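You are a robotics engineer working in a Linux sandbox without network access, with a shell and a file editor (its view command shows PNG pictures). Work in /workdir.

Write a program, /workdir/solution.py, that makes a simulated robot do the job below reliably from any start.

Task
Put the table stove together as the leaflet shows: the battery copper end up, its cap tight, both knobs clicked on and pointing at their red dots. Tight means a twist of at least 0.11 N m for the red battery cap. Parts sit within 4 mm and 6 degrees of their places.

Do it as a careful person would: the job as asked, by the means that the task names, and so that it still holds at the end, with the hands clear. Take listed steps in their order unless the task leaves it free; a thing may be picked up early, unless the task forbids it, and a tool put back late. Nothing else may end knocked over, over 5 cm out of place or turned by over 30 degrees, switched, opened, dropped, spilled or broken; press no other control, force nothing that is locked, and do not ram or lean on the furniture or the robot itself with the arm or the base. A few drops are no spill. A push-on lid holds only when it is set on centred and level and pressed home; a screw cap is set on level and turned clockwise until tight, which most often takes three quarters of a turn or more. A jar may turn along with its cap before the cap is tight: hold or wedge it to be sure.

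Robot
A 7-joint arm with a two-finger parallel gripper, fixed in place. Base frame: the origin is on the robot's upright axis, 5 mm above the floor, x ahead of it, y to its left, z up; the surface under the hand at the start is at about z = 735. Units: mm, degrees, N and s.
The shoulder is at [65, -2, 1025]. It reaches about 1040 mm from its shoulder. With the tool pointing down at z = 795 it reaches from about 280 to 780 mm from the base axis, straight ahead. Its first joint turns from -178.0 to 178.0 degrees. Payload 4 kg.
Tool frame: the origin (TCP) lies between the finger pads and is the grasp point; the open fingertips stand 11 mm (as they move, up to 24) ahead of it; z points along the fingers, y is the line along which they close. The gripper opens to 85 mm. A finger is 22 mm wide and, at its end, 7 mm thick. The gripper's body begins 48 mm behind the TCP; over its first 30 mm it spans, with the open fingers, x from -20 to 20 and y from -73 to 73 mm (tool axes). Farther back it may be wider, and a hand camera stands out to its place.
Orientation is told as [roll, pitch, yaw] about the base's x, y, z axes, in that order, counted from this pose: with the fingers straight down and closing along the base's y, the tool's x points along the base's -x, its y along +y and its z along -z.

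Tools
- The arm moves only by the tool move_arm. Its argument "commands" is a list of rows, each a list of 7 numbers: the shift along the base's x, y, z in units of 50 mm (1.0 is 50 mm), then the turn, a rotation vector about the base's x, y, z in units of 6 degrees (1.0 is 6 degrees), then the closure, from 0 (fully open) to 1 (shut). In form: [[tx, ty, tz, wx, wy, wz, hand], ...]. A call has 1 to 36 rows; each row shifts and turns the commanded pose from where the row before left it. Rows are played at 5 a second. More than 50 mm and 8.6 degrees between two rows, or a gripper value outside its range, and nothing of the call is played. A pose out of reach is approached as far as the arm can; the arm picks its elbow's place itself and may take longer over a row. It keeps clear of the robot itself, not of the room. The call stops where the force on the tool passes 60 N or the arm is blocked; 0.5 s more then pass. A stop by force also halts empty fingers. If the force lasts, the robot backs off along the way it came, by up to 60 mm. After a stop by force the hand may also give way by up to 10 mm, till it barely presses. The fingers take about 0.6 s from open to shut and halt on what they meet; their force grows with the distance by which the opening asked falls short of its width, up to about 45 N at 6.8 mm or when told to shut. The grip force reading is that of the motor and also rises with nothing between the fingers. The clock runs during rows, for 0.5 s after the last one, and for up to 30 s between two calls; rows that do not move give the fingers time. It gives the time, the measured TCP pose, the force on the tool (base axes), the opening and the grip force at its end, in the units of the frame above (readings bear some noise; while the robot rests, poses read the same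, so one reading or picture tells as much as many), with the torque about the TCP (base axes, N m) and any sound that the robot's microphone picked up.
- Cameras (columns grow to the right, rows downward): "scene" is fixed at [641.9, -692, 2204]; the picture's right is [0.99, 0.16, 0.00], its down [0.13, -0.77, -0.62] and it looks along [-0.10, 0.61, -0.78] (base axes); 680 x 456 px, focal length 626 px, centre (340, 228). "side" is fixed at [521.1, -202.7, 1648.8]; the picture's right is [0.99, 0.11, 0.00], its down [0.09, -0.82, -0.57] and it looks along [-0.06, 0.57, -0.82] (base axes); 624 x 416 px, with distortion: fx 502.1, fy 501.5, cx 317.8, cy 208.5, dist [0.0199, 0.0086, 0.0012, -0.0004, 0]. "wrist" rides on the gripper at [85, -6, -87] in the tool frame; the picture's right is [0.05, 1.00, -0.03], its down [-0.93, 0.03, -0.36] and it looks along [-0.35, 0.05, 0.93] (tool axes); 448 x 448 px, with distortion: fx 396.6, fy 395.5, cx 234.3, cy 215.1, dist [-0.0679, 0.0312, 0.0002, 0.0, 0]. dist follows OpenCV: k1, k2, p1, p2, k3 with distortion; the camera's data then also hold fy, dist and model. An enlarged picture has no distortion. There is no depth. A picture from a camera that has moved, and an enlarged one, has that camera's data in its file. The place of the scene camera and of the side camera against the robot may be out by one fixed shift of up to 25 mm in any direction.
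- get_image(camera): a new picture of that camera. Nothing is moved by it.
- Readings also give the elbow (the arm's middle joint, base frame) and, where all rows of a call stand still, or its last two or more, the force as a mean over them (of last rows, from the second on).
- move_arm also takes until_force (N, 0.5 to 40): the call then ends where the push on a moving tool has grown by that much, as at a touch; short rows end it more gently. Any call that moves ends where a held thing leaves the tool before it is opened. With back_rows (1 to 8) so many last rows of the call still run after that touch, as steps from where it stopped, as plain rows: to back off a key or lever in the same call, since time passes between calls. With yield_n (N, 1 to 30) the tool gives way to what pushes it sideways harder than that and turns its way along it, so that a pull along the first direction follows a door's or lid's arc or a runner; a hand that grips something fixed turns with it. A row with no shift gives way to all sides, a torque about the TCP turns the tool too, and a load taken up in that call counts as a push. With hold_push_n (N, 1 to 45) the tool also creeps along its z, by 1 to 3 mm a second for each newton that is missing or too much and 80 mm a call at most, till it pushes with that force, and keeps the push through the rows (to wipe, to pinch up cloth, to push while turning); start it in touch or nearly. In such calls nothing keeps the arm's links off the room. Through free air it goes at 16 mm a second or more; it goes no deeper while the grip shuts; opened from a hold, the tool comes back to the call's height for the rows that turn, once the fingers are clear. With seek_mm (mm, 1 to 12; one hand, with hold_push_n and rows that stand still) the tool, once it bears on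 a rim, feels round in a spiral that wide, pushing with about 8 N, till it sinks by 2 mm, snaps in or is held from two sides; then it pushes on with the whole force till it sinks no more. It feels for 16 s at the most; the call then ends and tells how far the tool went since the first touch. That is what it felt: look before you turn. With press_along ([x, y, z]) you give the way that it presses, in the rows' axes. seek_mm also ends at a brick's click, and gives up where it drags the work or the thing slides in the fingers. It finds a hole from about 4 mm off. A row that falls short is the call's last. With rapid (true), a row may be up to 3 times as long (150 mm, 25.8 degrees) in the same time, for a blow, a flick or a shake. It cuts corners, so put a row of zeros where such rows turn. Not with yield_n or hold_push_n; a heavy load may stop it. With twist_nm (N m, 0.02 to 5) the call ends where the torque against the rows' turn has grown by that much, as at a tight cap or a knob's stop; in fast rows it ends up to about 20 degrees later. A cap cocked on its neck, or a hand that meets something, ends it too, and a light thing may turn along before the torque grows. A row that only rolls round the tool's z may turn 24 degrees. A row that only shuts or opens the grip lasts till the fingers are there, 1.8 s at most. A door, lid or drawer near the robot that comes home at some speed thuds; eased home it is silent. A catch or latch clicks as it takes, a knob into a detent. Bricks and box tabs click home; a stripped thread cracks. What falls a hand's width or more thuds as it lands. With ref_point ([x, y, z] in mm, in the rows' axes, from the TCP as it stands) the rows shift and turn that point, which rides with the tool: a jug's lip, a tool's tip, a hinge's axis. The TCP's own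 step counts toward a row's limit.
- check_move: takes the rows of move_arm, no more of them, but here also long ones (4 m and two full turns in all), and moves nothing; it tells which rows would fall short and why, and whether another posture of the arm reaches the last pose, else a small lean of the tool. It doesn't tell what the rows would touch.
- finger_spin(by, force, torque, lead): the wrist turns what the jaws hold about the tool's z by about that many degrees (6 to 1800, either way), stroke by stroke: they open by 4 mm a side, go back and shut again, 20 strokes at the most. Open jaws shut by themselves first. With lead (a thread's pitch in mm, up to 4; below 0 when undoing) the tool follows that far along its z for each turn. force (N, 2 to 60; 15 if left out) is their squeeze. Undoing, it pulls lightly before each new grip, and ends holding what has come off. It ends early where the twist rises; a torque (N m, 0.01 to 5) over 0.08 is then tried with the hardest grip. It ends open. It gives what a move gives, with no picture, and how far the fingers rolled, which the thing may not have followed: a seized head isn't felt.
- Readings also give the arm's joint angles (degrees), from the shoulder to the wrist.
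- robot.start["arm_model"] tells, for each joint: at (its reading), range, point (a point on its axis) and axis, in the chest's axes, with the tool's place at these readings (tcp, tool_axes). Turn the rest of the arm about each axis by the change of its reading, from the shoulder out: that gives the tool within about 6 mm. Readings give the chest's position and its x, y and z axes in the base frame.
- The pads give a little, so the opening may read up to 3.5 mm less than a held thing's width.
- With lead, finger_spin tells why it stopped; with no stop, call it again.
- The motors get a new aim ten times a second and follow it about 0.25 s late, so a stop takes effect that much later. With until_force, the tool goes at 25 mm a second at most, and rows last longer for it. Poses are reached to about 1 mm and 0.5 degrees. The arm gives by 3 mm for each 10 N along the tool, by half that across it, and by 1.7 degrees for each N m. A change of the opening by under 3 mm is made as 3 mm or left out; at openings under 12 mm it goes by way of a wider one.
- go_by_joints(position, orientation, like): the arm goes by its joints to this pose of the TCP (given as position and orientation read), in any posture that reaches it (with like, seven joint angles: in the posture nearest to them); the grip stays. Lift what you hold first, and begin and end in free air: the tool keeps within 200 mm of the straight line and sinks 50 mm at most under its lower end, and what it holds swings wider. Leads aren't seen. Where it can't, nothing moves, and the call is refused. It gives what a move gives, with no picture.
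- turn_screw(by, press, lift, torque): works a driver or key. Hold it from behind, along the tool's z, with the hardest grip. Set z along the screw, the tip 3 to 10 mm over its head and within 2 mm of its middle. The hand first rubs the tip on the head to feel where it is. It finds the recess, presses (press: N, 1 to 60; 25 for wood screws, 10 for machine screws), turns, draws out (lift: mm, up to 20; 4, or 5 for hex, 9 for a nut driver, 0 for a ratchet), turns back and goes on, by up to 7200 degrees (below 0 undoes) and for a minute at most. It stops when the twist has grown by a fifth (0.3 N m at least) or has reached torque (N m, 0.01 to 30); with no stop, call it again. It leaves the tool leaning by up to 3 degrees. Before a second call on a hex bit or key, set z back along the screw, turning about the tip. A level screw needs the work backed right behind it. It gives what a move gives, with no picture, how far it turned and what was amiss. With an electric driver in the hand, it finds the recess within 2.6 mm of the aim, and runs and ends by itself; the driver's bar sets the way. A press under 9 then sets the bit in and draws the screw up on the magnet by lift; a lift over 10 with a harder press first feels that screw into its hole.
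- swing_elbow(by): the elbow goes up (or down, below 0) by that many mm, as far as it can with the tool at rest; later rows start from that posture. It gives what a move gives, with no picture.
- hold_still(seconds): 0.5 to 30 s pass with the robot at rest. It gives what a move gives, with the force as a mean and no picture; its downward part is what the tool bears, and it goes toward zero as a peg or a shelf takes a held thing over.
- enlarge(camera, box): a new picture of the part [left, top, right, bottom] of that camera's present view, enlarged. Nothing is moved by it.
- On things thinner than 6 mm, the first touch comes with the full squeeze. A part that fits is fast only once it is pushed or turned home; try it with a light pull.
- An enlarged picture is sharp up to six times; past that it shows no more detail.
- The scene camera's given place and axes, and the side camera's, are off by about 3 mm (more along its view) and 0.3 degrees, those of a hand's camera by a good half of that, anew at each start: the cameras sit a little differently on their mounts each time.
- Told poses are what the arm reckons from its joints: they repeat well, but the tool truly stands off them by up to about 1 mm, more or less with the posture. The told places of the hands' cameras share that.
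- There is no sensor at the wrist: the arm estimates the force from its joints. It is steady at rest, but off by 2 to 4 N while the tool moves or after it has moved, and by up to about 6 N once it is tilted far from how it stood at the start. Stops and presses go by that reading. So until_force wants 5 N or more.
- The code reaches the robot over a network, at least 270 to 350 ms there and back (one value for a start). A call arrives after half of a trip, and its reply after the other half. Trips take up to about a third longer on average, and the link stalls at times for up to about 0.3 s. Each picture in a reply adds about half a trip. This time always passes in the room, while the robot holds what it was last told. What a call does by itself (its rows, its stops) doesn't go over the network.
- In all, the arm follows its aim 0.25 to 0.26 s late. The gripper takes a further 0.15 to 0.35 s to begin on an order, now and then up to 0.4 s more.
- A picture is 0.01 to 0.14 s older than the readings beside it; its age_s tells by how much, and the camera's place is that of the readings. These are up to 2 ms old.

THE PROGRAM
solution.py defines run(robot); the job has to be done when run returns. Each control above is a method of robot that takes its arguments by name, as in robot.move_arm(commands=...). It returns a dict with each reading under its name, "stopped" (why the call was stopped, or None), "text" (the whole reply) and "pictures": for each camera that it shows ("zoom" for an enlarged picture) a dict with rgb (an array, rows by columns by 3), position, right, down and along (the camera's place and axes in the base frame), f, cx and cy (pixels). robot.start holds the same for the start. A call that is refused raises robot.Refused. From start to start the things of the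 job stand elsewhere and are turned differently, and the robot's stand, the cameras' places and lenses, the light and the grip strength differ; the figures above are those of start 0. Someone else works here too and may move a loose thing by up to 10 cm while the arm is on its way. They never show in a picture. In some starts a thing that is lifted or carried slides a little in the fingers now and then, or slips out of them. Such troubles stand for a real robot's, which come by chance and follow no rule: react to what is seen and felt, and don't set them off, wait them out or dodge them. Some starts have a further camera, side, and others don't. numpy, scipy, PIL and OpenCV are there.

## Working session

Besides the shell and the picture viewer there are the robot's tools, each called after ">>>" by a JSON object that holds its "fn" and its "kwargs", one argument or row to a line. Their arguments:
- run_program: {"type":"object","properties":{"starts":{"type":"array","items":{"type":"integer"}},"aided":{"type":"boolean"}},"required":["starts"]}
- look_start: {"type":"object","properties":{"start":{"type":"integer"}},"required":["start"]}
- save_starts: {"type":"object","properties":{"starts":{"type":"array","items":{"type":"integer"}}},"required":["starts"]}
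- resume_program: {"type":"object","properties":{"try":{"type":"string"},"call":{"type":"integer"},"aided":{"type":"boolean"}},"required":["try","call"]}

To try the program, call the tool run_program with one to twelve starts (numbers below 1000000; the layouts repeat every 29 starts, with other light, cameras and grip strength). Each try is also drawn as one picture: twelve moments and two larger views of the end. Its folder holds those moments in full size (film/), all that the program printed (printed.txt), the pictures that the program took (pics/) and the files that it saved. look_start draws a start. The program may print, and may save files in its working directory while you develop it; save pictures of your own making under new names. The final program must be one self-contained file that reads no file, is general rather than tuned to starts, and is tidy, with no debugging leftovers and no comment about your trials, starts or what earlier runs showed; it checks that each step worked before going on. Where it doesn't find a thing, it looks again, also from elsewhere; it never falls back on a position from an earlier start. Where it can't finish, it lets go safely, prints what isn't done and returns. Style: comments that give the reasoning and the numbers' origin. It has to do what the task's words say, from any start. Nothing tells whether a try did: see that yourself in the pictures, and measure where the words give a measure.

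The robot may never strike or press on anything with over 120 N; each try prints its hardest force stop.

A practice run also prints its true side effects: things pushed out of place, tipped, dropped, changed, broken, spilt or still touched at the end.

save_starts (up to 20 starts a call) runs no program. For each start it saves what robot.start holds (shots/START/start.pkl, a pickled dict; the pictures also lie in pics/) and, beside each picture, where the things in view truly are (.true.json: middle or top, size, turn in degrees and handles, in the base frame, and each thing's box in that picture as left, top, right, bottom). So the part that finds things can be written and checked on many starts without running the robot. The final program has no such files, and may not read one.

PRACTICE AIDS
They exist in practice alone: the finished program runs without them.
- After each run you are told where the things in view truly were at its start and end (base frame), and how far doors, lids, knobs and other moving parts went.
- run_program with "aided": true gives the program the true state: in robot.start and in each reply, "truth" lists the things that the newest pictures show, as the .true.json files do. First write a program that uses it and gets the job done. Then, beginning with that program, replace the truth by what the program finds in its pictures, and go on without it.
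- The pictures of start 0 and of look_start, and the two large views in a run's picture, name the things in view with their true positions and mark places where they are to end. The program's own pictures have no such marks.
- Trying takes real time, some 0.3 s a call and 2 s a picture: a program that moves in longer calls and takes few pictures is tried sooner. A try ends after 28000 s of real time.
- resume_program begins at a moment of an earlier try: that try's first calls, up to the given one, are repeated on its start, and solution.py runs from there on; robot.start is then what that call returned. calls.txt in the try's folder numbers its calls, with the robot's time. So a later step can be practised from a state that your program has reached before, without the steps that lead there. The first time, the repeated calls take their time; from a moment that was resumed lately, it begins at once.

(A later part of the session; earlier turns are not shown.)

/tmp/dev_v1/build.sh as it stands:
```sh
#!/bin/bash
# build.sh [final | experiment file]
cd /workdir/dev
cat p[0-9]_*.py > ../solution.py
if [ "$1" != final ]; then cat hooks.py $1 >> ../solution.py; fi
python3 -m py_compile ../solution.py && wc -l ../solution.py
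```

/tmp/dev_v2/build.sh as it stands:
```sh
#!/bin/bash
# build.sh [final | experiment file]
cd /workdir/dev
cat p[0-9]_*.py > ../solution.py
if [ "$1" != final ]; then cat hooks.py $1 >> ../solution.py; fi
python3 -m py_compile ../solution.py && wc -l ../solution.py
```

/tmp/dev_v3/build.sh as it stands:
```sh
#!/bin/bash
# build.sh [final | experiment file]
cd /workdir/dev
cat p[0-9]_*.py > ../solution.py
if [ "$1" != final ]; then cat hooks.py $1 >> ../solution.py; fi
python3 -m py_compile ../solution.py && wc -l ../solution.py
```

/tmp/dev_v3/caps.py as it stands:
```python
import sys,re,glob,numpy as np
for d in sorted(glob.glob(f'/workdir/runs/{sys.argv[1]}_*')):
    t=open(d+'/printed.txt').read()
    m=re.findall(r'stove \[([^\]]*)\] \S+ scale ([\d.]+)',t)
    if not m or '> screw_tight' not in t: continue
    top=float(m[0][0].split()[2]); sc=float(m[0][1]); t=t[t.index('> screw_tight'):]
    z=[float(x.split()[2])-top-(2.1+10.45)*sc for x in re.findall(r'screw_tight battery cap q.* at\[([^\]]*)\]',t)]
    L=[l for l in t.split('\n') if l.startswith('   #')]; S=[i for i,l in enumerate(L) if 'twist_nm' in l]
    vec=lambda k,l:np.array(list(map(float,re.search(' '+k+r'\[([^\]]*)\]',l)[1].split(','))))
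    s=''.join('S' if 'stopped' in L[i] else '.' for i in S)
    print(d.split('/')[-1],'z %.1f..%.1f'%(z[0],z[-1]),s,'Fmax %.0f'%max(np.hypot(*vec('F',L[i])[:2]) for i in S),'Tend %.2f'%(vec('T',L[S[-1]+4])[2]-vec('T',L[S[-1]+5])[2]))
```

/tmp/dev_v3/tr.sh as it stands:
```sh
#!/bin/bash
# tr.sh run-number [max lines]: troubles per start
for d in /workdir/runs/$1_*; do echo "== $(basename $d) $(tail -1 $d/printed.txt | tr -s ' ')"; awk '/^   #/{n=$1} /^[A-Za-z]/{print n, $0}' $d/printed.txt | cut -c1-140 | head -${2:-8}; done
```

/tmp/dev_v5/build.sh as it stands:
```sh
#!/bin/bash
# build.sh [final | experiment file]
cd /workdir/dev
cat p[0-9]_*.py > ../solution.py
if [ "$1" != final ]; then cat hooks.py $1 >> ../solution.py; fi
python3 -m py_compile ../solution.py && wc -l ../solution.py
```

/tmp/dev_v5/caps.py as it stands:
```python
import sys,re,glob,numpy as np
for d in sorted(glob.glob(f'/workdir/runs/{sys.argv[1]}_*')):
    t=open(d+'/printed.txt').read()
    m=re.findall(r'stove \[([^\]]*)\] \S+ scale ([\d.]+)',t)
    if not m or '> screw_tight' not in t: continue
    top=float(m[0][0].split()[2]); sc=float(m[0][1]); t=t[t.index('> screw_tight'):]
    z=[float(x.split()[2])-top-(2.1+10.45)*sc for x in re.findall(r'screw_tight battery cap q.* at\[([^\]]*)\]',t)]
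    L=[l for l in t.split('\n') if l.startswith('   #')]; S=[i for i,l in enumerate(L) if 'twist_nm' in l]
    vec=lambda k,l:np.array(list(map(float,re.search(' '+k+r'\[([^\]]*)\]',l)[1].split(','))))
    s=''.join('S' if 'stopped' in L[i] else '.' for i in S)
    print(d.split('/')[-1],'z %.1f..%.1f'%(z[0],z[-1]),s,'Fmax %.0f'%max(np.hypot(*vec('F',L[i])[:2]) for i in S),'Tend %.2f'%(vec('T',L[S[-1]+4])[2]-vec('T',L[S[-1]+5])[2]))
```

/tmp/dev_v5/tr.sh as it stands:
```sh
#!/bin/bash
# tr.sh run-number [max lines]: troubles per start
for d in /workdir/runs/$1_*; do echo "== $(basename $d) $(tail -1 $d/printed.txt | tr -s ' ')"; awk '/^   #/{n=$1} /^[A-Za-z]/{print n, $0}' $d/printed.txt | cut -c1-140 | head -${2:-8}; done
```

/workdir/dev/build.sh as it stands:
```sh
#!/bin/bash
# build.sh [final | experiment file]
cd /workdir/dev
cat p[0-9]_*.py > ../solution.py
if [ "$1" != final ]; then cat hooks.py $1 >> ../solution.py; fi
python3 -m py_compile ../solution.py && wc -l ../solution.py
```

>>> {"fn": "run_program", "kwargs": {
  "starts": [208,216,202,227,228],
  "aided": true
}}

```text
start 208: the program ran to its end; ended at 16 s after 8 calls; force stops 0; side effects: none; picture: runs/027_start208/film.png
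truly, at the start (base frame, mm): table stove middle [427.0, 429.0, 782.0], turned -38.0 degrees; drip bowl middle [96.0, 665.0, 758.0], turned 48.0 degrees; large burner head middle [184.0, 533.0, 760.0], turned 84.0 degrees; large flame ring middle [262.0, 580.0, 757.0], turned 110.0 degrees; large burner lid middle [357.0, 664.0, 758.0], turned -156.0 degrees; iron pot stand middle [271.0, 794.0, 776.0], turned 24.0 degrees; drip bowl middle [694.0, 117.0, 758.0], turned 4.0 degrees; small burner head middle [776.0, 410.0, 750.0], turned -151.0 degrees; small flame ring middle [550.0, 263.0, 757.0], turned -156.0 degrees; small burner lid middle [651.0, 292.0, 758.0], turned -131.0 degrees; iron pot stand middle [853.0, 298.0, 777.0], turned -49.0 degrees; battery middle [538.0, 115.0, 776.0], turned 87.0 degrees; stove knob middle [170.0, 408.0, 759.0], turned 73.0 degrees; stove knob middle [490.0, 188.0, 763.0], turned -136.0 degrees; red battery cap middle [595.0, 81.0, 762.0], turned 16.0 degrees; grey draining board middle [673.0, 214.0, 746.0], turned -47.0 degrees
truly, at the end (base frame, mm): table stove middle [427.0, 429.0, 782.0], turned -38.0 degrees; drip bowl middle [96.0, 665.0, 758.0], turned 48.0 degrees; large burner head middle [184.0, 533.0, 760.0], turned 84.0 degrees; large flame ring middle [262.0, 580.0, 757.0], turned 110.0 degrees; large burner lid middle [357.0, 664.0, 758.0], turned -156.0 degrees; iron pot stand middle [271.0, 794.0, 776.0], turned 24.0 degrees; drip bowl middle [694.0, 117.0, 758.0], turned 4.0 degrees; small burner head middle [776.0, 410.0, 750.0], turned -151.0 degrees; small flame ring middle [550.0, 263.0, 757.0], turned -156.0 degrees; small burner lid middle [651.0, 292.0, 758.0], turned -131.0 degrees;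 iron pot stand middle [853.0, 298.0, 777.0], turned -49.0 degrees; battery middle [538.0, 115.0, 776.0], turned 87.0 degrees; stove knob middle [170.0, 408.0, 759.0], turned 73.0 degrees; stove knob middle [490.0, 188.0, 763.0], turned -136.0 degrees; red battery cap middle [595.0, 81.0, 762.0], turned 16.0 degrees
                                                                                                                                                                                                                                                                                                                                                                                                                                                                                                                                                                                                                                                                                                                                                                                                                                                                                                                                                                                                                                                                                                                                                                                                                                                                                                                                                                                                                                                                                                                                                                                                                                                                                                                                                                                                                                                                                                                                                                                                                                                                                                                                                                  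                                                                                                                                                                                                                                                                                                                                                                                               
 END calls 8 t 13.7 cpu 1 mem 102

start 216: the program ran to its end; ended at 16 s after 8 calls; force stops 0; side effects: none; picture: runs/027_start216/film.png
truly, at the start (base frame, mm): table stove middle [526.0, 257.0, 790.0], turned -139.0 degrees; drip bowl middle [179.0, 463.0, 766.0], turned 94.0 degrees; large burner head middle [509.0, 590.0, 758.0], turned -10.0 degrees; large flame ring middle [303.0, 381.0, 765.0], turned 38.0 degrees; large burner lid middle [385.0, 401.0, 766.0], turned 101.0 degrees; iron pot stand middle [342.0, 579.0, 787.0], turned 118.0 degrees; drip bowl middle [768.0, -107.0, 766.0], turned -40.0 degrees; small burner head middle [771.0, 134.0, 768.0], turned 49.0 degrees; small flame ring middle [606.0, 12.0, 765.0], turned -50.0 degrees; small burner lid middle [631.0, 88.0, 766.0], turned 145.0 degrees; iron pot stand middle [890.0, 56.0, 784.0], turned 129.0 degrees; battery middle [628.0, -76.0, 783.0], turned -120.0 degrees; stove knob middle [639.0, -137.0, 771.0], turned -165.0 degrees; stove knob middle [535.0, -52.0, 768.0], turned -119.0 degrees; red battery cap middle [278.0, 328.0, 769.0], turned 86.0 degrees
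truly, at the end (base frame, mm): table stove middle [526.0, 257.0, 790.0], turned -139.0 degrees; drip bowl middle [179.0, 463.0, 766.0], turned 94.0 degrees; large burner head middle [509.0, 590.0, 758.0], turned -10.0 degrees; large flame ring middle [303.0, 381.0, 765.0], turned 38.0 degrees; large burner lid middle [385.0, 401.0, 766.0], turned 101.0 degrees; iron pot stand middle [342.0, 579.0, 787.0], turned 118.0 degrees; drip bowl middle [768.0, -107.0, 766.0], turned -40.0 degrees; small burner head middle [771.0, 134.0, 768.0], turned 49.0 degrees; small flame ring middle [606.0, 12.0, 765.0], turned -50.0 degrees; small burner lid middle [631.0, 88.0, 766.0], turned 145.0 degrees; iron pot stand middle [890.0, 56.0, 784.0], turned 129.0 degrees; battery middle [628.0, -76.0, 783.0], turned -120.0 degrees; stove knob middle [639.0, -137.0, 771.0], turned -165.0 degrees; stove knob middle [535.0, -52.0, 768.0], turned -119.0 degrees; red battery cap middle [278.0, 328.0, 769.0], turned 86.0 degrees
                                                                                                                                                                                                                                                                                                                                                                                                                                                                                                                                                                                                                                                                                                                                                                                                                                                                                                                                                                                                                                                                                                                                                                                                                                                                                                                                                                                                                              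                                                                                                                                                                                                                                                                                                                                                                                                                                                                                                                                                                                                                                                                                                                                                                                                                                                                                                                                                                                                                                                                                                                                   
 END calls 8 t 13.8 cpu 1 mem 102

start 202: the program ran to its end; ended at 16 s after 8 calls; force stops 0; side effects: none; picture: runs/027_start202/film.png
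truly, at the start (base frame, mm): table stove middle [471.0, 464.0, 783.0], turned 43.0 degrees; drip bowl middle [66.0, 621.0, 759.0], turned -115.0 degrees; large burner head middle [259.0, 672.0, 761.0], turned 85.0 degrees; large flame ring middle [237.0, 599.0, 757.0], turned 93.0 degrees; large burner lid middle [360.0, 781.0, 758.0], turned 7.0 degrees; iron pot stand middle [260.0, 828.0, 780.0], turned -129.0 degrees; drip bowl middle [682.0, 148.0, 759.0], turned 172.0 degrees; small burner head middle [627.0, 343.0, 761.0], turned -27.0 degrees; small flame ring middle [573.0, 218.0, 757.0], turned -173.0 degrees; small burner lid middle [696.0, 363.0, 758.0], turned 170.0 degrees; iron pot stand middle [792.0, 282.0, 780.0], turned 26.0 degrees; battery middle [631.0, 270.0, 776.0], turned -174.0 degrees; stove knob middle [247.0, 506.0, 764.0], turned -125.0 degrees; stove knob middle [564.0, 139.0, 764.0], turned -161.0 degrees; red battery cap middle [492.0, 192.0, 762.0], turned -51.0 degrees; grey draining board middle [656.0, 262.0, 746.0], turned -48.0 degrees
truly, at the end (base frame, mm): table stove middle [471.0, 464.0, 783.0], turned 43.0 degrees; drip bowl middle [66.0, 621.0, 759.0], turned -115.0 degrees; large burner head middle [259.0, 672.0, 761.0], turned 85.0 degrees; large flame ring middle [237.0, 599.0, 757.0], turned 93.0 degrees; large burner lid middle [360.0, 781.0, 758.0], turned 7.0 degrees; iron pot stand middle [260.0, 828.0, 780.0], turned -129.0 degrees; drip bowl middle [682.0, 148.0, 759.0], turned 172.0 degrees; small burner head middle [627.0, 343.0, 761.0], turned -27.0 degrees; small flame ring middle [573.0, 218.0, 757.0], turned -173.0 degrees; small burner lid middle [696.0, 363.0, 758.0], turned 170.0 degrees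; iron pot stand middle [792.0, 282.0, 780.0], turned 26.0 degrees; battery middle [631.0, 270.0, 776.0], turned -174.0 degrees; stove knob middle [247.0, 506.0, 764.0], turned -125.0 degrees; stove knob middle [564.0, 139.0, 764.0], turned -161.0 degrees; red battery cap middle [492.0, 192.0, 762.0], turned -51.0 degrees
                                                                                                                                                                                                                                                                                                                                                                                                                                                                                                                                                                                                                                                                                                                                                                                                                                                                                                                                                                                                                                                                                                                                                                                                                                                                                                                                                                                                                                                                                                                                                                                                                                                                                                                                                                                                                                                                                                                                                                                                                                                                                                                                                            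                                                                                                                                                                                                                                                                                                                                                                                                     
 END calls 8 t 13.5 cpu 1 mem 102

start 227: the program ran to its end; ended at 17 s after 8 calls; force stops 0; side effects: none; picture: runs/027_start227/film.png
truly, at the start (base frame, mm): table stove middle [436.0, 312.0, 783.0], turned -49.0 degrees; drip bowl middle [70.0, 421.0, 759.0], turned 135.0 degrees; large burner head middle [180.0, 504.0, 760.0], turned 59.0 degrees; large flame ring middle [240.0, 415.0, 757.0], turned 137.0 degrees; large burner lid middle [346.0, 575.0, 758.0], turned -82.0 degrees; iron pot stand middle [252.0, 651.0, 780.0], turned 34.0 degrees; drip bowl middle [699.0, -8.0, 759.0], turned 166.0 degrees; small burner head middle [589.0, 43.0, 760.0], turned 27.0 degrees; small flame ring middle [635.0, 156.0, 757.0], turned -43.0 degrees; small burner lid middle [709.0, 208.0, 758.0], turned -93.0 degrees; iron pot stand middle [830.0, 170.0, 780.0], turned -94.0 degrees; battery middle [597.0, 1.0, 776.0], turned 91.0 degrees; stove knob middle [160.0, 349.0, 764.0], turned 108.0 degrees; stove knob middle [649.0, -86.0, 764.0], turned -116.0 degrees; red battery cap middle [529.0, 26.0, 762.0], turned -162.0 degrees; grey draining board middle [689.0, 70.0, 746.0], turned -34.0 degrees
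truly, at the end (base frame, mm): table stove middle [436.0, 312.0, 783.0], turned -49.0 degrees; drip bowl middle [70.0, 421.0, 759.0], turned 135.0 degrees; large burner head middle [180.0, 504.0, 760.0], turned 59.0 degrees; large flame ring middle [240.0, 415.0, 757.0], turned 137.0 degrees; large burner lid middle [346.0, 575.0, 758.0], turned -82.0 degrees; iron pot stand middle [252.0, 651.0, 780.0], turned 34.0 degrees; drip bowl middle [699.0, -8.0, 759.0], turned 166.0 degrees; small burner head middle [589.0, 43.0, 760.0], turned 27.0 degrees; small flame ring middle [635.0, 156.0, 757.0], turned -43.0 degrees; small burner lid middle [709.0, 208.0, 758.0], turned -93.0 degrees; iron pot stand middle [830.0, 170.0, 780.0], turned -94.0 degrees; battery middle [597.0, 1.0, 776.0], turned 91.0 degrees; stove knob middle [160.0, 349.0, 764.0], turned 108.0 degrees; stove knob middle [649.0, -86.0, 764.0], turned -116.0 degrees; red battery cap middle [529.0, 26.0, 762.0], turned -162.0 degrees
                                                                                                                                                                                                                                                                                                                                                                                                                                                                                                                                                                                                                                                                                                                                                                                                                                                                                                                                                                                                                                                                                                                                                                                                                                                                                                                                                                                                                                     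                                                                                                                                                                                                                                                                                                                                                                                                                                                                                                                                                                                                                                                                                                                                                                                                                                                                                                                                                                                                                                                                                                                            
 END calls 8 t 14.7 cpu 1 mem 102

start 228: the program ran to its end; ended at 15 s after 8 calls; force stops 0; side effects: none; picture: runs/027_start228/film.png
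truly, at the start (base frame, mm): table stove middle [465.0, 291.0, 789.0], turned 34.0 degrees; drip bowl middle [216.0, 695.0, 766.0], turned -74.0 degrees; large burner head middle [512.0, 606.0, 758.0], turned -52.0 degrees; large flame ring middle [315.0, 521.0, 765.0], turned -158.0 degrees; large burner lid middle [439.0, 474.0, 756.0], turned -17.0 degrees; iron pot stand middle [398.0, 709.0, 786.0], turned -44.0 degrees; drip bowl middle [657.0, -9.0, 766.0], turned 131.0 degrees; small burner head middle [737.0, 303.0, 758.0], turned -91.0 degrees; small flame ring middle [547.0, 100.0, 765.0], turned -44.0 degrees; small burner lid middle [584.0, -113.0, 758.0], turned 11.0 degrees; iron pot stand middle [787.0, 165.0, 786.0], turned -78.0 degrees; battery middle [527.0, -7.0, 773.0], turned -111.0 degrees; stove knob middle [574.0, -42.0, 771.0], turned 127.0 degrees; stove knob middle [496.0, 42.0, 762.0], turned 31.0 degrees; red battery cap middle [204.0, 477.0, 769.0], turned -45.0 degrees; grey draining board middle [671.0, 80.0, 754.0], turned -68.0 degrees
truly, at the end (base frame, mm): table stove middle [465.0, 291.0, 789.0], turned 34.0 degrees; drip bowl middle [216.0, 695.0, 766.0], turned -74.0 degrees; large burner head middle [512.0, 606.0, 758.0], turned -52.0 degrees; large flame ring middle [315.0, 521.0, 765.0], turned -158.0 degrees; large burner lid middle [439.0, 474.0, 756.0], turned -17.0 degrees; iron pot stand middle [398.0, 709.0, 786.0], turned -44.0 degrees; drip bowl middle [657.0, -9.0, 766.0], turned 131.0 degrees; small burner head middle [737.0, 303.0, 758.0], turned -91.0 degrees; small flame ring middle [547.0, 100.0, 765.0], turned -44.0 degrees; small burner lid middle [584.0, -113.0, 758.0], turned 11.0 degrees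; iron pot stand middle [787.0, 165.0, 786.0], turned -78.0 degrees; battery middle [527.0, -7.0, 773.0], turned -111.0 degrees; stove knob middle [574.0, -42.0, 771.0], turned 127.0 degrees; stove knob middle [496.0, 42.0, 762.0], turned 31.0 degrees; red battery cap middle [204.0, 477.0, 769.0], turned -45.0 degrees
                                                                                                                                                                                                                                                                                                                                                                                                                                                                                                                                                                                                                                                                                                                                                                                                                                                                                                                                                                                                                                                                                                                                                                                                                                                                                                                                                                                                                                                                                                                                                                                                                                                                                                                                                                                                                                                                                                                                                                                                                                                                                                                                                                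                                                                                                                                                                                                                                                                                                                                                                                                 
 END calls 8 t 13.0 cpu 1 mem 102
```

```bash
cd /workdir/dev && ./build.sh; for d in /workdir/runs/024_*; do echo $d; grep -v END $d/printed.txt | sed -e "s/{'position.*like[^}]*}//" -e 's/F\[.*g[0-9]/ g/' | tr -s ' ' | cut -c1-200; done
```

```text
1744 ../solution.py
/workdir/runs/024_*grep: /workdir/runs/024_*/printed.txt: No such file or directory
```

```bash
cd /workdir/dev && for d in /workdir/runs/027_*; do echo $d; grep -v END $d/printed.txt | sed -e "s/{'position.*like[^}]*}//" -e 's/F\[.*g[0-9]/ g/' | tr -s ' ' | grep -E "JOINTS|refus|go_by|#4" | cut -c1-200; done
```

```text
/workdir/runs/027_start202
 #3 9.7 go_by_ n0 p[355.9, 311.5, 1110.4] o[0.1, -0.1, -133.3] g5.3/0.1 j[-3 88 0] 
JOINTS [44.4, 16.1, -2.8, 75.6, 0.9, 88.4, -0.4]
 #4 13.5 move_a n12 p[571.3, 76.3, 1206.2] o[5.4, 29.0, -176.4] g5.2/0.0 j[ 13 69 -12] 
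JOINTS [25.6, 8.1, 13.4, 75.7, 8.5, 68.8, -11.8]
/workdir/runs/027_start208
 #3 10.0 go_by_ n0 p[367.7, 300.3, 1110.0] o[0.0, 0.1, -135.6] g5.2/0.0 j[ 0 88 0] 
JOINTS [44.1, 15.9, -0.1, 75.9, 0.0, 88.1, 0.3]
 #4 13.7 move_a n12 p[574.9, 70.8, 1214.7] o[8.4, 30.1, -173.2] g5.1/0.2 j[ 15 68 -10] 
JOINTS [27.3, 7.7, 14.7, 75.5, 10.4, 68.3, -10.1]
/workdir/runs/027_start216
 #3 10.2 go_by_ n0 p[454.8, 169.5, 1109.8] o[0.1, -0.1, -156.9] g5.1/0.1 j[-2 88 -1] 
JOINTS [21.4, 16.1, -2.5, 75.8, 0.8, 88.3, -0.7]
 #4 13.8 move_a n11 p[580.1, -67.5, 1248.9] o[12.8, 30.9, 172.1] g5.1/0.0 j[ 10 75 -13] 
JOINTS [11.1, 9.4, 10.4, 68.2, 16.3, 74.6, -13.2]
/workdir/runs/027_start227
 #3 11.0 go_by_ n0 p[448.7, 184.3, 1109.8] o[0.0, -0.2, -154.8] g5.1/0.0 j[-2 88 -1] 
JOINTS [23.5, 16.2, -2.4, 75.6, 0.7, 88.4, -0.6]
 #4 14.7 move_a n11 p[571.8, -49.7, 1223.6] o[15.0, 28.9, 168.7] g5.1/0.2 j[ 11 76 -22] 
JOINTS [16.7, 10.7, 11.0, 70.8, 21.4, 76.4, -22.4]
/workdir/runs/027_start228
 #3 9.6 go_by_ n0 p[412.9, 246.2, 1109.9] o[-0.1, 0.2, -145.1] g5.2/0.0 j[ 0 88 0] 
JOINTS [34.7, 15.9, 0.1, 75.9, -0.1, 88.0, 0.2]
 #4 13.0 move_a n11 p[572.2, 46.8, 1252.7] o[8.7, 27.0, 174.1] g5.2/0.1 j[ 14 84 -19] 
JOINTS [25.2, 12.6, 13.6, 61.0, 13.7, 83.8, -19.2]
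```

>>> {"fn": "run_program", "kwargs": {
  "starts": [111,207,216,211,230,209,240,247],
  "aided": true
}}

```text
start 111: the program ran to its end; ended at 803 s after 433 calls; force stops 0; side effects: none; picture: runs/028_start111/film.png
truly, at the start (base frame, mm): table stove middle [435.0, 313.0, 783.0], turned -49.0 degrees; drip bowl middle [70.0, 421.0, 759.0], turned 135.0 degrees; large burner head middle [180.0, 504.0, 760.0], turned 59.0 degrees; large burner lid middle [346.0, 575.0, 758.0], turned -82.0 degrees; iron pot stand middle [252.0, 651.0, 780.0], turned 34.0 degrees; drip bowl middle [699.0, -8.0, 759.0], turned 166.0 degrees; small burner head middle [589.0, 43.0, 760.0], turned 27.0 degrees; small flame ring middle [635.0, 157.0, 757.0], turned -43.0 degrees; small burner lid middle [709.0, 208.0, 758.0], turned -93.0 degrees; iron pot stand middle [830.0, 170.0, 780.0], turned -94.0 degrees; battery middle [597.0, 1.0, 776.0], turned 91.0 degrees; stove knob middle [160.0, 349.0, 764.0], turned 108.0 degrees; stove knob middle [649.0, -86.0, 764.0], turned -116.0 degrees; red battery cap middle [529.0, 26.0, 762.0], turned -162.0 degrees; grey draining board middle [689.0, 70.0, 746.0], turned -34.0 degrees
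truly, at the end (base frame, mm): table stove middle [435.0, 312.0, 783.0], turned -49.0 degrees; drip bowl middle [407.0, 391.0, 810.0], turned 120.0 degrees; large burner head middle [408.0, 391.0, 822.0], turned 41.0 degrees; large flame ring middle [408.0, 392.0, 833.0], turned 117.0 degrees; large burner lid middle [408.0, 393.0, 840.0], turned -101.0 degrees; iron pot stand middle [408.0, 392.0, 832.0], turned 40.0 degrees; drip bowl middle [508.0, 273.0, 810.0], turned -155.0 degrees; small burner head middle [509.0, 274.0, 822.0], turned 69.0 degrees; small flame ring middle [509.0, 274.0, 833.0], turned -32.0 degrees; small burner lid middle [508.0, 274.0, 840.0], turned -83.0 degrees; iron pot stand middle [508.0, 273.0, 832.0], turned -49.0 degrees; battery middle [458.0, 168.0, 798.0], turned 133.0 degrees; stove knob middle [340.0, 292.0, 817.0], turned -50.0 degrees; stove knob middle [401.0, 222.0, 817.0], turned -49.0 degrees; red battery cap middle [457.0, 168.0, 816.0], turned 103.0 degrees; table stove leaflet middle [659.0, 570.0, 873.0], turned -30.0 degrees
                                                                                                                                                                                                                                                                                                                                                                                                                                                                                                                                                                                                                                                                                                                                                                                                                                                                                                                                                                                                                                                                                                                                                                                                                                                                                                                                                      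                                                                                                                                                                                                                                                                                                                                                                                                                                                                                                                                                                                                                                                                                                                                                                                                                                                                                                                                                                                                                                                                                                                                                                                                       
 END calls 433 t 803.1 cpu 83 mem 449

start 207: the program ran to its end; ended at 947 s after 530 calls; force stops 0; side effects: none; picture: runs/028_start207/film.png
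truly, at the start (base frame, mm): table stove middle [398.0, 263.0, 773.0], turned -59.0 degrees; drip bowl middle [185.0, 608.0, 750.0], turned -39.0 degrees; large burner head middle [490.0, 533.0, 743.0], turned 4.0 degrees; large flame ring middle [353.0, 492.0, 749.0], turned 130.0 degrees; large burner lid middle [268.0, 451.0, 750.0], turned 35.0 degrees; iron pot stand middle [381.0, 645.0, 771.0], turned -141.0 degrees; drip bowl middle [670.0, -85.0, 750.0], turned -139.0 degrees; small burner head middle [696.0, 246.0, 743.0], turned 98.0 degrees; small flame ring middle [628.0, 67.0, 749.0], turned 127.0 degrees; small burner lid middle [550.0, 68.0, 750.0], turned -177.0 degrees; iron pot stand middle [782.0, 100.0, 769.0], turned 42.0 degrees; battery middle [594.0, 0.0, 767.0], turned 122.0 degrees; stove knob middle [177.0, 405.0, 755.0], turned 83.0 degrees; stove knob middle [594.0, -87.0, 755.0], turned 136.0 degrees; red battery cap middle [482.0, 15.0, 754.0], turned 134.0 degrees; grey draining board middle [634.0, 9.0, 739.0], turned -61.0 degrees
truly, at the end (base frame, mm): table stove middle [398.0, 263.0, 773.0], turned -59.0 degrees; drip bowl middle [385.0, 340.0, 799.0], turned 45.0 degrees; large burner head middle [386.0, 340.0, 810.0], turned 3.0 degrees; large flame ring middle [386.0, 340.0, 820.0], turned 130.0 degrees; large burner lid middle [386.0, 340.0, 827.0], turned 2.0 degrees; iron pot stand middle [385.0, 341.0, 819.0], turned -149.0 degrees; drip bowl middle [460.0, 215.0, 799.0], turned -79.0 degrees; small burner head middle [459.0, 214.0, 810.0], turned 99.0 degrees; small flame ring middle [460.0, 214.0, 820.0], turned 158.0 degrees; small burner lid middle [460.0, 214.0, 827.0], turned -148.0 degrees; iron pot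 stand middle [461.0, 215.0, 819.0], turned 31.0 degrees; battery middle [395.0, 125.0, 787.0], turned 151.0 degrees; stove knob middle [306.0, 260.0, 805.0], turned -59.0 degrees; stove knob middle [351.0, 184.0, 805.0], turned -60.0 degrees; red battery cap middle [394.0, 125.0, 804.0], turned 65.0 degrees; grey draining board middle [634.0, 9.0, 739.0], turned -61.0 degrees
                                                                                                                                                                                                                                                                                                                                                                                                                                                                                                                                                                                                                                                                                                                                                                                                                                                                                                                                                                                                                                                                                                                                                                                                                                                                                                                                                                                                                                                                                                                                                                                                                                                                                                                                                                                                                                                                                                                                                                                                                                                                                                    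                                                                                                                                                                                                                                                                                                                                                                                                                                                        
 END calls 530 t 946.8 cpu 122 mem 551

start 216: the program ran to its end; ended at 845 s after 442 calls; force stops 0; side effects: none; picture: runs/028_start216/film.png
truly, at the start (base frame, mm): table stove middle [526.0, 257.0, 790.0], turned -139.0 degrees; drip bowl middle [179.0, 463.0, 766.0], turned 94.0 degrees; large burner head middle [509.0, 590.0, 758.0], turned -10.0 degrees; large flame ring middle [303.0, 381.0, 765.0], turned 38.0 degrees; large burner lid middle [385.0, 401.0, 766.0], turned 101.0 degrees; iron pot stand middle [342.0, 579.0, 787.0], turned 118.0 degrees; drip bowl middle [768.0, -107.0, 766.0], turned -40.0 degrees; small burner head middle [771.0, 134.0, 768.0], turned 49.0 degrees; small flame ring middle [606.0, 12.0, 765.0], turned -50.0 degrees; small burner lid middle [631.0, 88.0, 766.0], turned 145.0 degrees; iron pot stand middle [890.0, 56.0, 784.0], turned 129.0 degrees; battery middle [628.0, -76.0, 783.0], turned -120.0 degrees; stove knob middle [639.0, -137.0, 771.0], turned -165.0 degrees; stove knob middle [535.0, -52.0, 768.0], turned -119.0 degrees; red battery cap middle [278.0, 328.0, 769.0], turned 86.0 degrees
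truly, at the end (base frame, mm): table stove middle [526.0, 257.0, 790.0], turned -139.0 degrees; drip bowl middle [487.0, 186.0, 816.0], turned 48.0 degrees; large burner head middle [603.0, 285.0, 828.0], turned -30.0 degrees; large flame ring middle [604.0, 285.0, 838.0], turned 19.0 degrees; large burner lid middle [603.0, 285.0, 845.0], turned 82.0 degrees; iron pot stand middle [487.0, 184.0, 837.0], turned 40.0 degrees; drip bowl middle [603.0, 286.0, 816.0], turned 0.0 degrees; small burner head middle [487.0, 185.0, 828.0], turned 60.0 degrees; small flame ring middle [488.0, 185.0, 838.0], turned -39.0 degrees; small burner lid middle [488.0, 185.0, 845.0], turned 156.0 degrees; iron pot stand middle [602.0, 285.0, 837.0], turned 130.0 degrees; battery middle [384.0, 237.0, 804.0], turned -80.0 degrees; stove knob middle [437.0, 291.0, 822.0], turned -139.0 degrees; stove knob middle [506.0, 351.0, 822.0], turned -139.0 degrees; red battery cap middle [384.0, 236.0, 822.0], turned -150.0 degrees; grey draining board middle [704.0, 3.0, 754.0], turned -53.0 degrees
                                                                                                                                                                                                                                                                                                                                                                                                                                                                                                                                                                                                                                                                                                                                                                                                                                                                                                                                                                                                                                                                                                                                                                                                                                                                                                                                                          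                                                                                                                                                                                                                                                                                                                                                                                                                                                                                                                                                                                                                                                                                                                                                                                                                                                                                                                                                                                                                                                                                                                                                                                                  
 END calls 442 t 845.2 cpu 216 mem 434

start 211: the program ran to its end; ended at 792 s after 415 calls; force stops 0; side effects: none; picture: runs/028_start211/film.png
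truly, at the start (base frame, mm): table stove middle [493.0, 182.0, 780.0], turned 16.0 degrees; drip bowl middle [204.0, 487.0, 756.0], turned -6.0 degrees; large burner head middle [486.0, 482.0, 756.0], turned -88.0 degrees; large flame ring middle [300.0, 375.0, 755.0], turned 19.0 degrees; large burner lid middle [397.0, 406.0, 756.0], turned 118.0 degrees; iron pot stand middle [351.0, 519.0, 777.0], turned -173.0 degrees; drip bowl middle [702.0, -187.0, 756.0], turned -110.0 degrees; small burner head middle [735.0, 70.0, 758.0], turned 145.0 degrees; small flame ring middle [677.0, -33.0, 755.0], turned -132.0 degrees; small burner lid middle [583.0, -101.0, 756.0], turned -83.0 degrees; iron pot stand middle [851.0, -97.0, 777.0], turned -6.0 degrees; battery middle [565.0, -193.0, 764.0], turned 50.0 degrees; stove knob middle [235.0, 316.0, 761.0], turned -168.0 degrees; stove knob middle [520.0, -93.0, 761.0], turned -120.0 degrees; red battery cap middle [623.0, -189.0, 759.0], turned -108.0 degrees; grey draining board middle [695.0, -91.0, 744.0], turned -54.0 degrees
truly, at the end (base frame, mm): table stove middle [493.0, 182.0, 780.0], turned 17.0 degrees; drip bowl middle [410.0, 188.0, 808.0], turned -79.0 degrees; large burner head middle [409.0, 189.0, 820.0], turned -129.0 degrees; large flame ring middle [409.0, 188.0, 830.0], turned -25.0 degrees; large burner lid middle [409.0, 188.0, 837.0], turned 105.0 degrees; iron pot stand middle [411.0, 189.0, 829.0], turned -163.0 degrees; drip bowl middle [560.0, 233.0, 808.0], turned -65.0 degrees; small burner head middle [559.0, 234.0, 820.0], turned 160.0 degrees; small flame ring middle [559.0, 234.0, 830.0], turned -115.0 degrees; small burner lid middle [560.0, 234.0, 837.0], turned -36.0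 degrees; iron pot stand middle [560.0, 234.0, 829.0], turned 16.0 degrees; battery middle [634.0, 143.0, 795.0], turned 90.0 degrees; stove knob middle [562.0, 113.0, 814.0], turned 16.0 degrees; stove knob middle [472.0, 87.0, 814.0], turned 16.0 degrees; red battery cap middle [634.0, 143.0, 813.0], turned -96.0 degrees; table stove leaflet middle [833.0, 359.0, 868.0], turned -42.0 degrees
                                                                                                                                                                                                                                                                                                                                                                                                                                                                                                                                                                                                                                                                                                                                                                                                                                                                                                                                                                                                                                                                                                                                                                                                                                                                                                                                                                                                                                                                                                                                                                                                                                                                                                                                                                                                                                                                                                                                                                                                                                                                                   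                                                                                                                                                                                                                                                                                                                                                                                                                                                                         
 END calls 415 t 791.9 cpu 130 mem 437

start 230: the program ran to its end; ended at 793 s after 425 calls; force stops 0; side effects: none; picture: runs/028_start230/film.png
truly, at the start (base frame, mm): table stove middle [523.0, 280.0, 789.0], turned -47.0 degrees; drip bowl middle [134.0, 528.0, 766.0], turned -180.0 degrees; large burner head middle [246.0, 489.0, 768.0], turned 70.0 degrees; large flame ring middle [191.0, 420.0, 765.0], turned 51.0 degrees; large burner lid middle [384.0, 435.0, 766.0], turned 121.0 degrees; iron pot stand middle [358.0, 584.0, 787.0], turned -178.0 degrees; drip bowl middle [724.0, -86.0, 766.0], turned 12.0 degrees; small burner head middle [760.0, 256.0, 759.0], turned 166.0 degrees; small flame ring middle [654.0, 49.0, 765.0], turned 104.0 degrees; small burner lid middle [669.0, -159.0, 766.0], turned 15.0 degrees; iron pot stand middle [881.0, 38.0, 787.0], turned -8.0 degrees; battery middle [589.0, -60.0, 783.0], turned -101.0 degrees; stove knob middle [207.0, 361.0, 771.0], turned -140.0 degrees; stove knob middle [638.0, -116.0, 771.0], turned 110.0 degrees; red battery cap middle [599.0, 9.0, 770.0], turned -20.0 degrees; grey draining board middle [716.0, 23.0, 755.0], turned -54.0 degrees
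truly, at the end (base frame, mm): table stove middle [523.0, 280.0, 789.0], turned -47.0 degrees; drip bowl middle [495.0, 352.0, 815.0], turned 164.0 degrees; large burner head middle [494.0, 353.0, 826.0], turned 55.0 degrees; large flame ring middle [495.0, 354.0, 836.0], turned 3.0 degrees; large burner lid middle [495.0, 354.0, 843.0], turned 104.0 degrees; iron pot stand middle [495.0, 353.0, 835.0], turned 133.0 degrees; drip bowl middle [593.0, 246.0, 815.0], turned 54.0 degrees; small burner head middle [593.0, 246.0, 826.0], turned 179.0 degrees; small flame ring middle [592.0, 246.0, 836.0], turned 117.0 degrees; small burner lid middle [593.0, 246.0, 843.0], turned 51.0 degrees; iron pot stand middle [594.0, 246.0, 835.0], turned 43.0 degrees; battery middle [549.0, 145.0, 803.0], turned -92.0 degrees; stove knob middle [434.0, 257.0, 821.0], turned -47.0 degrees; stove knob middle [494.0, 193.0, 821.0], turned -47.0 degrees; red battery cap middle [549.0, 145.0, 820.0], turned 136.0 degrees; grey draining board middle [716.0, 23.0, 755.0], turned -54.0 degrees
                                                                                                                                                                                                                                                                                                                                                                                                                                                                                                                                                                                                                                                                                                                                                                                                                                                                                                                                                                                                                                                                                                                                                                                                                                                                                                                                                            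                                                                                                                                                                                                                                                                                                                                                                                                                                                                                                                                                                                                                                                                                                                                                                                                                                                                                                                                                                                                                                                                                                                                                                                                 
 END calls 425 t 792.5 cpu 79 mem 446

start 209: the program ran to its end; ended at 818 s after 439 calls; force stops 0; side effects: none; picture: runs/028_start209/film.png
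truly, at the start (base frame, mm): table stove middle [584.0, 292.0, 781.0], turned 25.0 degrees; drip bowl middle [210.0, 517.0, 756.0], turned -152.0 degrees; large burner head middle [551.0, 541.0, 758.0], turned -2.0 degrees; large flame ring middle [323.0, 410.0, 755.0], turned 137.0 degrees; large burner lid middle [441.0, 498.0, 756.0], turned 68.0 degrees; iron pot stand middle [443.0, 640.0, 778.0], turned -150.0 degrees; drip bowl middle [750.0, -50.0, 756.0], turned -105.0 degrees; small burner head middle [849.0, 161.0, 758.0], turned -9.0 degrees; small flame ring middle [769.0, 87.0, 755.0], turned 38.0 degrees; small burner lid middle [690.0, 80.0, 756.0], turned 56.0 degrees; iron pot stand middle [933.0, 25.0, 778.0], turned 90.0 degrees; battery middle [635.0, -32.0, 774.0], turned -76.0 degrees; stove knob middle [687.0, -123.0, 762.0], turned -72.0 degrees; stove knob middle [598.0, 62.0, 762.0], turned 54.0 degrees; red battery cap middle [330.0, 338.0, 760.0], turned 41.0 degrees
truly, at the end (base frame, mm): table stove middle [584.0, 292.0, 781.0], turned 25.0 degrees; drip bowl middle [501.0, 287.0, 808.0], turned 174.0 degrees; large burner head middle [502.0, 287.0, 820.0], turned -8.0 degrees; large flame ring middle [503.0, 288.0, 831.0], turned 101.0 degrees; large burner lid middle [503.0, 288.0, 838.0], turned 63.0 degrees; iron pot stand middle [501.0, 287.0, 830.0], turned -155.0 degrees; drip bowl middle [643.0, 351.0, 808.0], turned -80.0 degrees; small burner head middle [642.0, 351.0, 820.0], turned -15.0 degrees; small flame ring middle [642.0, 351.0, 831.0], turned 62.0 degrees; small burner lid middle [642.0, 351.0, 838.0], turned 81.0 degrees; iron pot stand middle [644.0, 352.0, 830.0], turned 114.0 degrees; battery middle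 [730.0, 273.0, 796.0], turned -48.0 degrees; stove knob middle [662.0, 233.0, 814.0], turned 25.0 degrees; stove knob middle [578.0, 195.0, 814.0], turned 25.0 degrees; red battery cap middle [729.0, 273.0, 814.0], turned -24.0 degrees; table stove leaflet middle [858.0, 434.0, 871.0], turned -50.0 degrees
                                                                                                                                                                                                                                                                                                                                                                                                                                                                                                                                                                                                                                                                                                                                                                                                                                                                                                                                                                                                                                                                                                                                                                                                                                                                                                                                                                                                                                                                                                                                                                                                                                                                                                                                                                                                                                                                                                                                                                                                                                                                                                                                                                           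                                                                                                                                                                                                                                                                                                                                                                                  
 END calls 439 t 817.6 cpu 87 mem 464

start 240: the program ran to its end; ended at 802 s after 427 calls; force stops 0; side effects: none; picture: runs/028_start240/film.png
truly, at the start (base frame, mm): table stove middle [493.0, 182.0, 780.0], turned 16.0 degrees; drip bowl middle [204.0, 487.0, 756.0], turned -6.0 degrees; large burner head middle [486.0, 482.0, 756.0], turned -88.0 degrees; large flame ring middle [300.0, 375.0, 755.0], turned 18.0 degrees; large burner lid middle [397.0, 406.0, 756.0], turned 118.0 degrees; iron pot stand middle [351.0, 519.0, 777.0], turned -173.0 degrees; drip bowl middle [702.0, -187.0, 756.0], turned -110.0 degrees; small burner head middle [735.0, 69.0, 758.0], turned 145.0 degrees; small flame ring middle [677.0, -33.0, 755.0], turned -132.0 degrees; small burner lid middle [583.0, -101.0, 756.0], turned -83.0 degrees; iron pot stand middle [851.0, -97.0, 777.0], turned -6.0 degrees; battery middle [565.0, -193.0, 764.0], turned 50.0 degrees; stove knob middle [235.0, 316.0, 761.0], turned -168.0 degrees; stove knob middle [520.0, -93.0, 761.0], turned -120.0 degrees; red battery cap middle [623.0, -189.0, 759.0], turned -108.0 degrees; grey draining board middle [695.0, -91.0, 744.0], turned -54.0 degrees
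truly, at the end (base frame, mm): table stove middle [493.0, 182.0, 780.0], turned 16.0 degrees; drip bowl middle [410.0, 188.0, 808.0], turned -79.0 degrees; large burner head middle [410.0, 189.0, 820.0], turned -167.0 degrees; large flame ring middle [409.0, 188.0, 830.0], turned -25.0 degrees; large burner lid middle [410.0, 188.0, 837.0], turned 105.0 degrees; iron pot stand middle [411.0, 188.0, 829.0], turned -163.0 degrees; drip bowl middle [558.0, 233.0, 808.0], turned -65.0 degrees; small burner head middle [558.0, 233.0, 820.0], turned 161.0 degrees; small flame ring middle [559.0, 233.0, 830.0], turned -115.0 degrees; small burner lid middle [559.0, 233.0, 837.0], turned -37.0 degrees; iron pot stand middle [559.0, 234.0, 829.0], turned 16.0 degrees; battery middle [634.0, 142.0, 795.0], turned 70.0 degrees; stove knob middle [562.0, 113.0, 814.0], turned 17.0 degrees; stove knob middle [472.0, 86.0, 814.0], turned 16.0 degrees; red battery cap middle [634.0, 142.0, 813.0], turned -96.0 degrees; table stove leaflet middle [833.0, 359.0, 868.0], turned -42.0 degrees
                                                                                                                                                                                                                                                                                                                                                                                                                                                                                                                                                                                                                                                                                                                                                                                                                                                                                                                                                                                                                                                                                                                                                                                                                                                                                                                                                        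                                                                                                                                                                                                                                                                                                                                                                                                                                                                                                                                                                                                                                                                                                                                                                                                                                                                                                                                                                                                                                                                                                                                                                                                     
 END calls 427 t 802.0 cpu 79 mem 454

start 247: the program ran to its end; ended at 1267 s after 802 calls; force stops 0; side effects: stove battery cap on the floor; picture: runs/028_start247/film.png
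truly, at the start (base frame, mm): table stove middle [236.0, 450.0, 775.0], turned -121.0 degrees; drip bowl middle [-152.0, 517.0, 750.0], turned 75.0 degrees; large burner head middle [162.0, 668.0, 752.0], turned 155.0 degrees; large flame ring middle [66.0, 577.0, 749.0], turned 8.0 degrees; large burner lid middle [-4.0, 548.0, 750.0], turned 38.0 degrees; iron pot stand middle [26.0, 730.0, 772.0], turned -10.0 degrees; drip bowl middle [634.0, 200.0, 749.0], turned 101.0 degrees; small burner head middle [537.0, 498.0, 743.0], turned -8.0 degrees; small flame ring middle [491.0, 305.0, 749.0], turned -38.0 degrees; small burner lid middle [430.0, 365.0, 750.0], turned -172.0 degrees; iron pot stand middle [632.0, 390.0, 772.0], turned -128.0 degrees; battery middle [474.0, 187.0, 768.0], turned -12.0 degrees; stove knob middle [10.0, 391.0, 751.0], turned 120.0 degrees; stove knob middle [363.0, 269.0, 755.0], turned 151.0 degrees; red battery cap middle [498.0, 122.0, 754.0], turned -94.0 degrees; grey draining board middle [518.0, 279.0, 738.0], turned -31.0 degrees
truly, at the end (base frame, mm): table stove middle [236.0, 450.0, 775.0], turned -121.0 degrees; drip bowl middle [221.0, 369.0, 802.0], turned 13.0 degrees; large burner head middle [301.0, 501.0, 814.0], turned 124.0 degrees; large flame ring middle [302.0, 501.0, 824.0], turned -23.0 degrees; large burner lid middle [302.0, 502.0, 831.0], turned 4.0 degrees; iron pot stand middle [223.0, 368.0, 823.0], turned -31.0 degrees; drip bowl middle [302.0, 501.0, 802.0], turned 159.0 degrees; small burner head middle [222.0, 369.0, 814.0], turned 21.0 degrees; small flame ring middle [223.0, 368.0, 824.0], turned -9.0 degrees; small burner lid middle [223.0, 369.0, 831.0], turned -144.0 degrees; iron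 pot stand middle [302.0, 502.0, 823.0], turned -121.0 degrees; battery middle [106.0, 385.0, 789.0], turned 44.0 degrees; stove knob middle [187.0, 533.0, 808.0], turned -121.0 degrees; stove knob middle [139.0, 454.0, 808.0], turned -121.0 degrees; red battery cap middle [612.0, -508.0, 9.0], turned 15.0 degrees; green draining board middle [1.0, 597.0, 738.0], turned -30.0 degrees
                                                                                                                                                                                                                                                                                                                                                                                                                                                                                                                                                                                                                                                                                                                                                                                                                                                                                                                                                                                                                                                                                                                                                                                                                                                                                                                                                                                                                                                                                                                                                                                                                                                                                                                                                                                                                                                                                                                                                                                                                                                                                             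                                                                                                                                                                                                                                                                                                                                                                                                                                                              
 END calls 802 t 1267.1 cpu 266 mem 674
```

```bash
cd /workdir/dev && ./tr.sh 028 14; python3 caps.py 028; grep -n "> do battery cap" /workdir/runs/028_start247/printed.txt; cat at.sh
```

```text
== 028_start111  END calls 433 t 803.1 cpu 83 mem 449
#70 drip bowl: the arm stopped in row 8: the held thing left the tool; the commanded pose is now the measured one
#431 The stove is put together.
== 028_start207  END calls 530 t 946.8 cpu 122 mem 551
#69 drip bowl: the arm stopped in row 8: the held thing left the tool; the commanded pose is now the measured one
#291 knob: the arm stopped in row 8: the held thing left the tool; the commanded pose is now the measured one
#302 knob: the fingers didn't get down to the knob
#528 The stove is put together.
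== 028_start209  END calls 439 t 817.6 cpu 87 mem 464
#122 small burner head: the fingers missed the small burner head
#283 knob: the arm stopped in row 5: the held thing left the tool; the commanded pose is now the measured one
#437 The stove is put together.
== 028_start211  END calls 415 t 791.9 cpu 130 mem 437
#413 The stove is put together.
== 028_start216  END calls 442 t 845.2 cpu 216 mem 434
#238 pot stand: the pot stand has slipped in the fingers
#440 The stove is put together.
== 028_start230  END calls 425 t 792.5 cpu 79 mem 446
#423 The stove is put together.
== 028_start240  END calls 427 t 802.0 cpu 79 mem 454
#101 large burner head: the large burner head is no longer where it was
#425 The stove is put together.
== 028_start247  END calls 802 t 1267.1 cpu 266 mem 674
#231 pot stand: the arm stopped in row 4: the held thing left the tool; the commanded pose is now the measured one
#324 battery cap: the arm stopped in row 7: the held thing left the tool; the commanded pose is now the measured one
#336 battery cap: the battery cap wasn't found
#398 battery cap: the battery cap wasn't found
#450 battery cap: the battery cap wasn't found
#513 battery cap: the battery cap wasn't found
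#565 battery cap: the battery cap wasn't found
#629 battery cap: the battery cap wasn't found
#684 battery cap: the battery cap wasn't found
#746 battery cap: the battery cap wasn't found
#800 battery cap: the battery cap wasn't found
#800 Not done: battery cap
028_start111 z 6.6..0.3 ............SSS Fmax 3 Tend 0.26
028_start207 z 6.3..0.1 ............SSSS Fmax 4 Tend 0.36
028_start209 z 5.7..-0.2 ............SSS Fmax 4 Tend 0.40
028_start211 z 6.1..0.1 S...........SSS Fmax 3 Tend 0.33
028_start216 z 7.0..-0.1 ..............SSS Fmax 3 Tend 0.40
028_start230 z 6.8..0.3 ..............SS Fmax 5 Tend 0.21
028_start240 z 6.2..0.0 ............SS Fmax 5 Tend 0.30
405:> do battery cap #314
#!/bin/bash
# at.sh run from to [width]
./show.sh $1 . ${4:-170} | awk -v a=$2 -v b=$3 '/^   #/{n=substr($1,2)+0} n>=a && n<=b'
```

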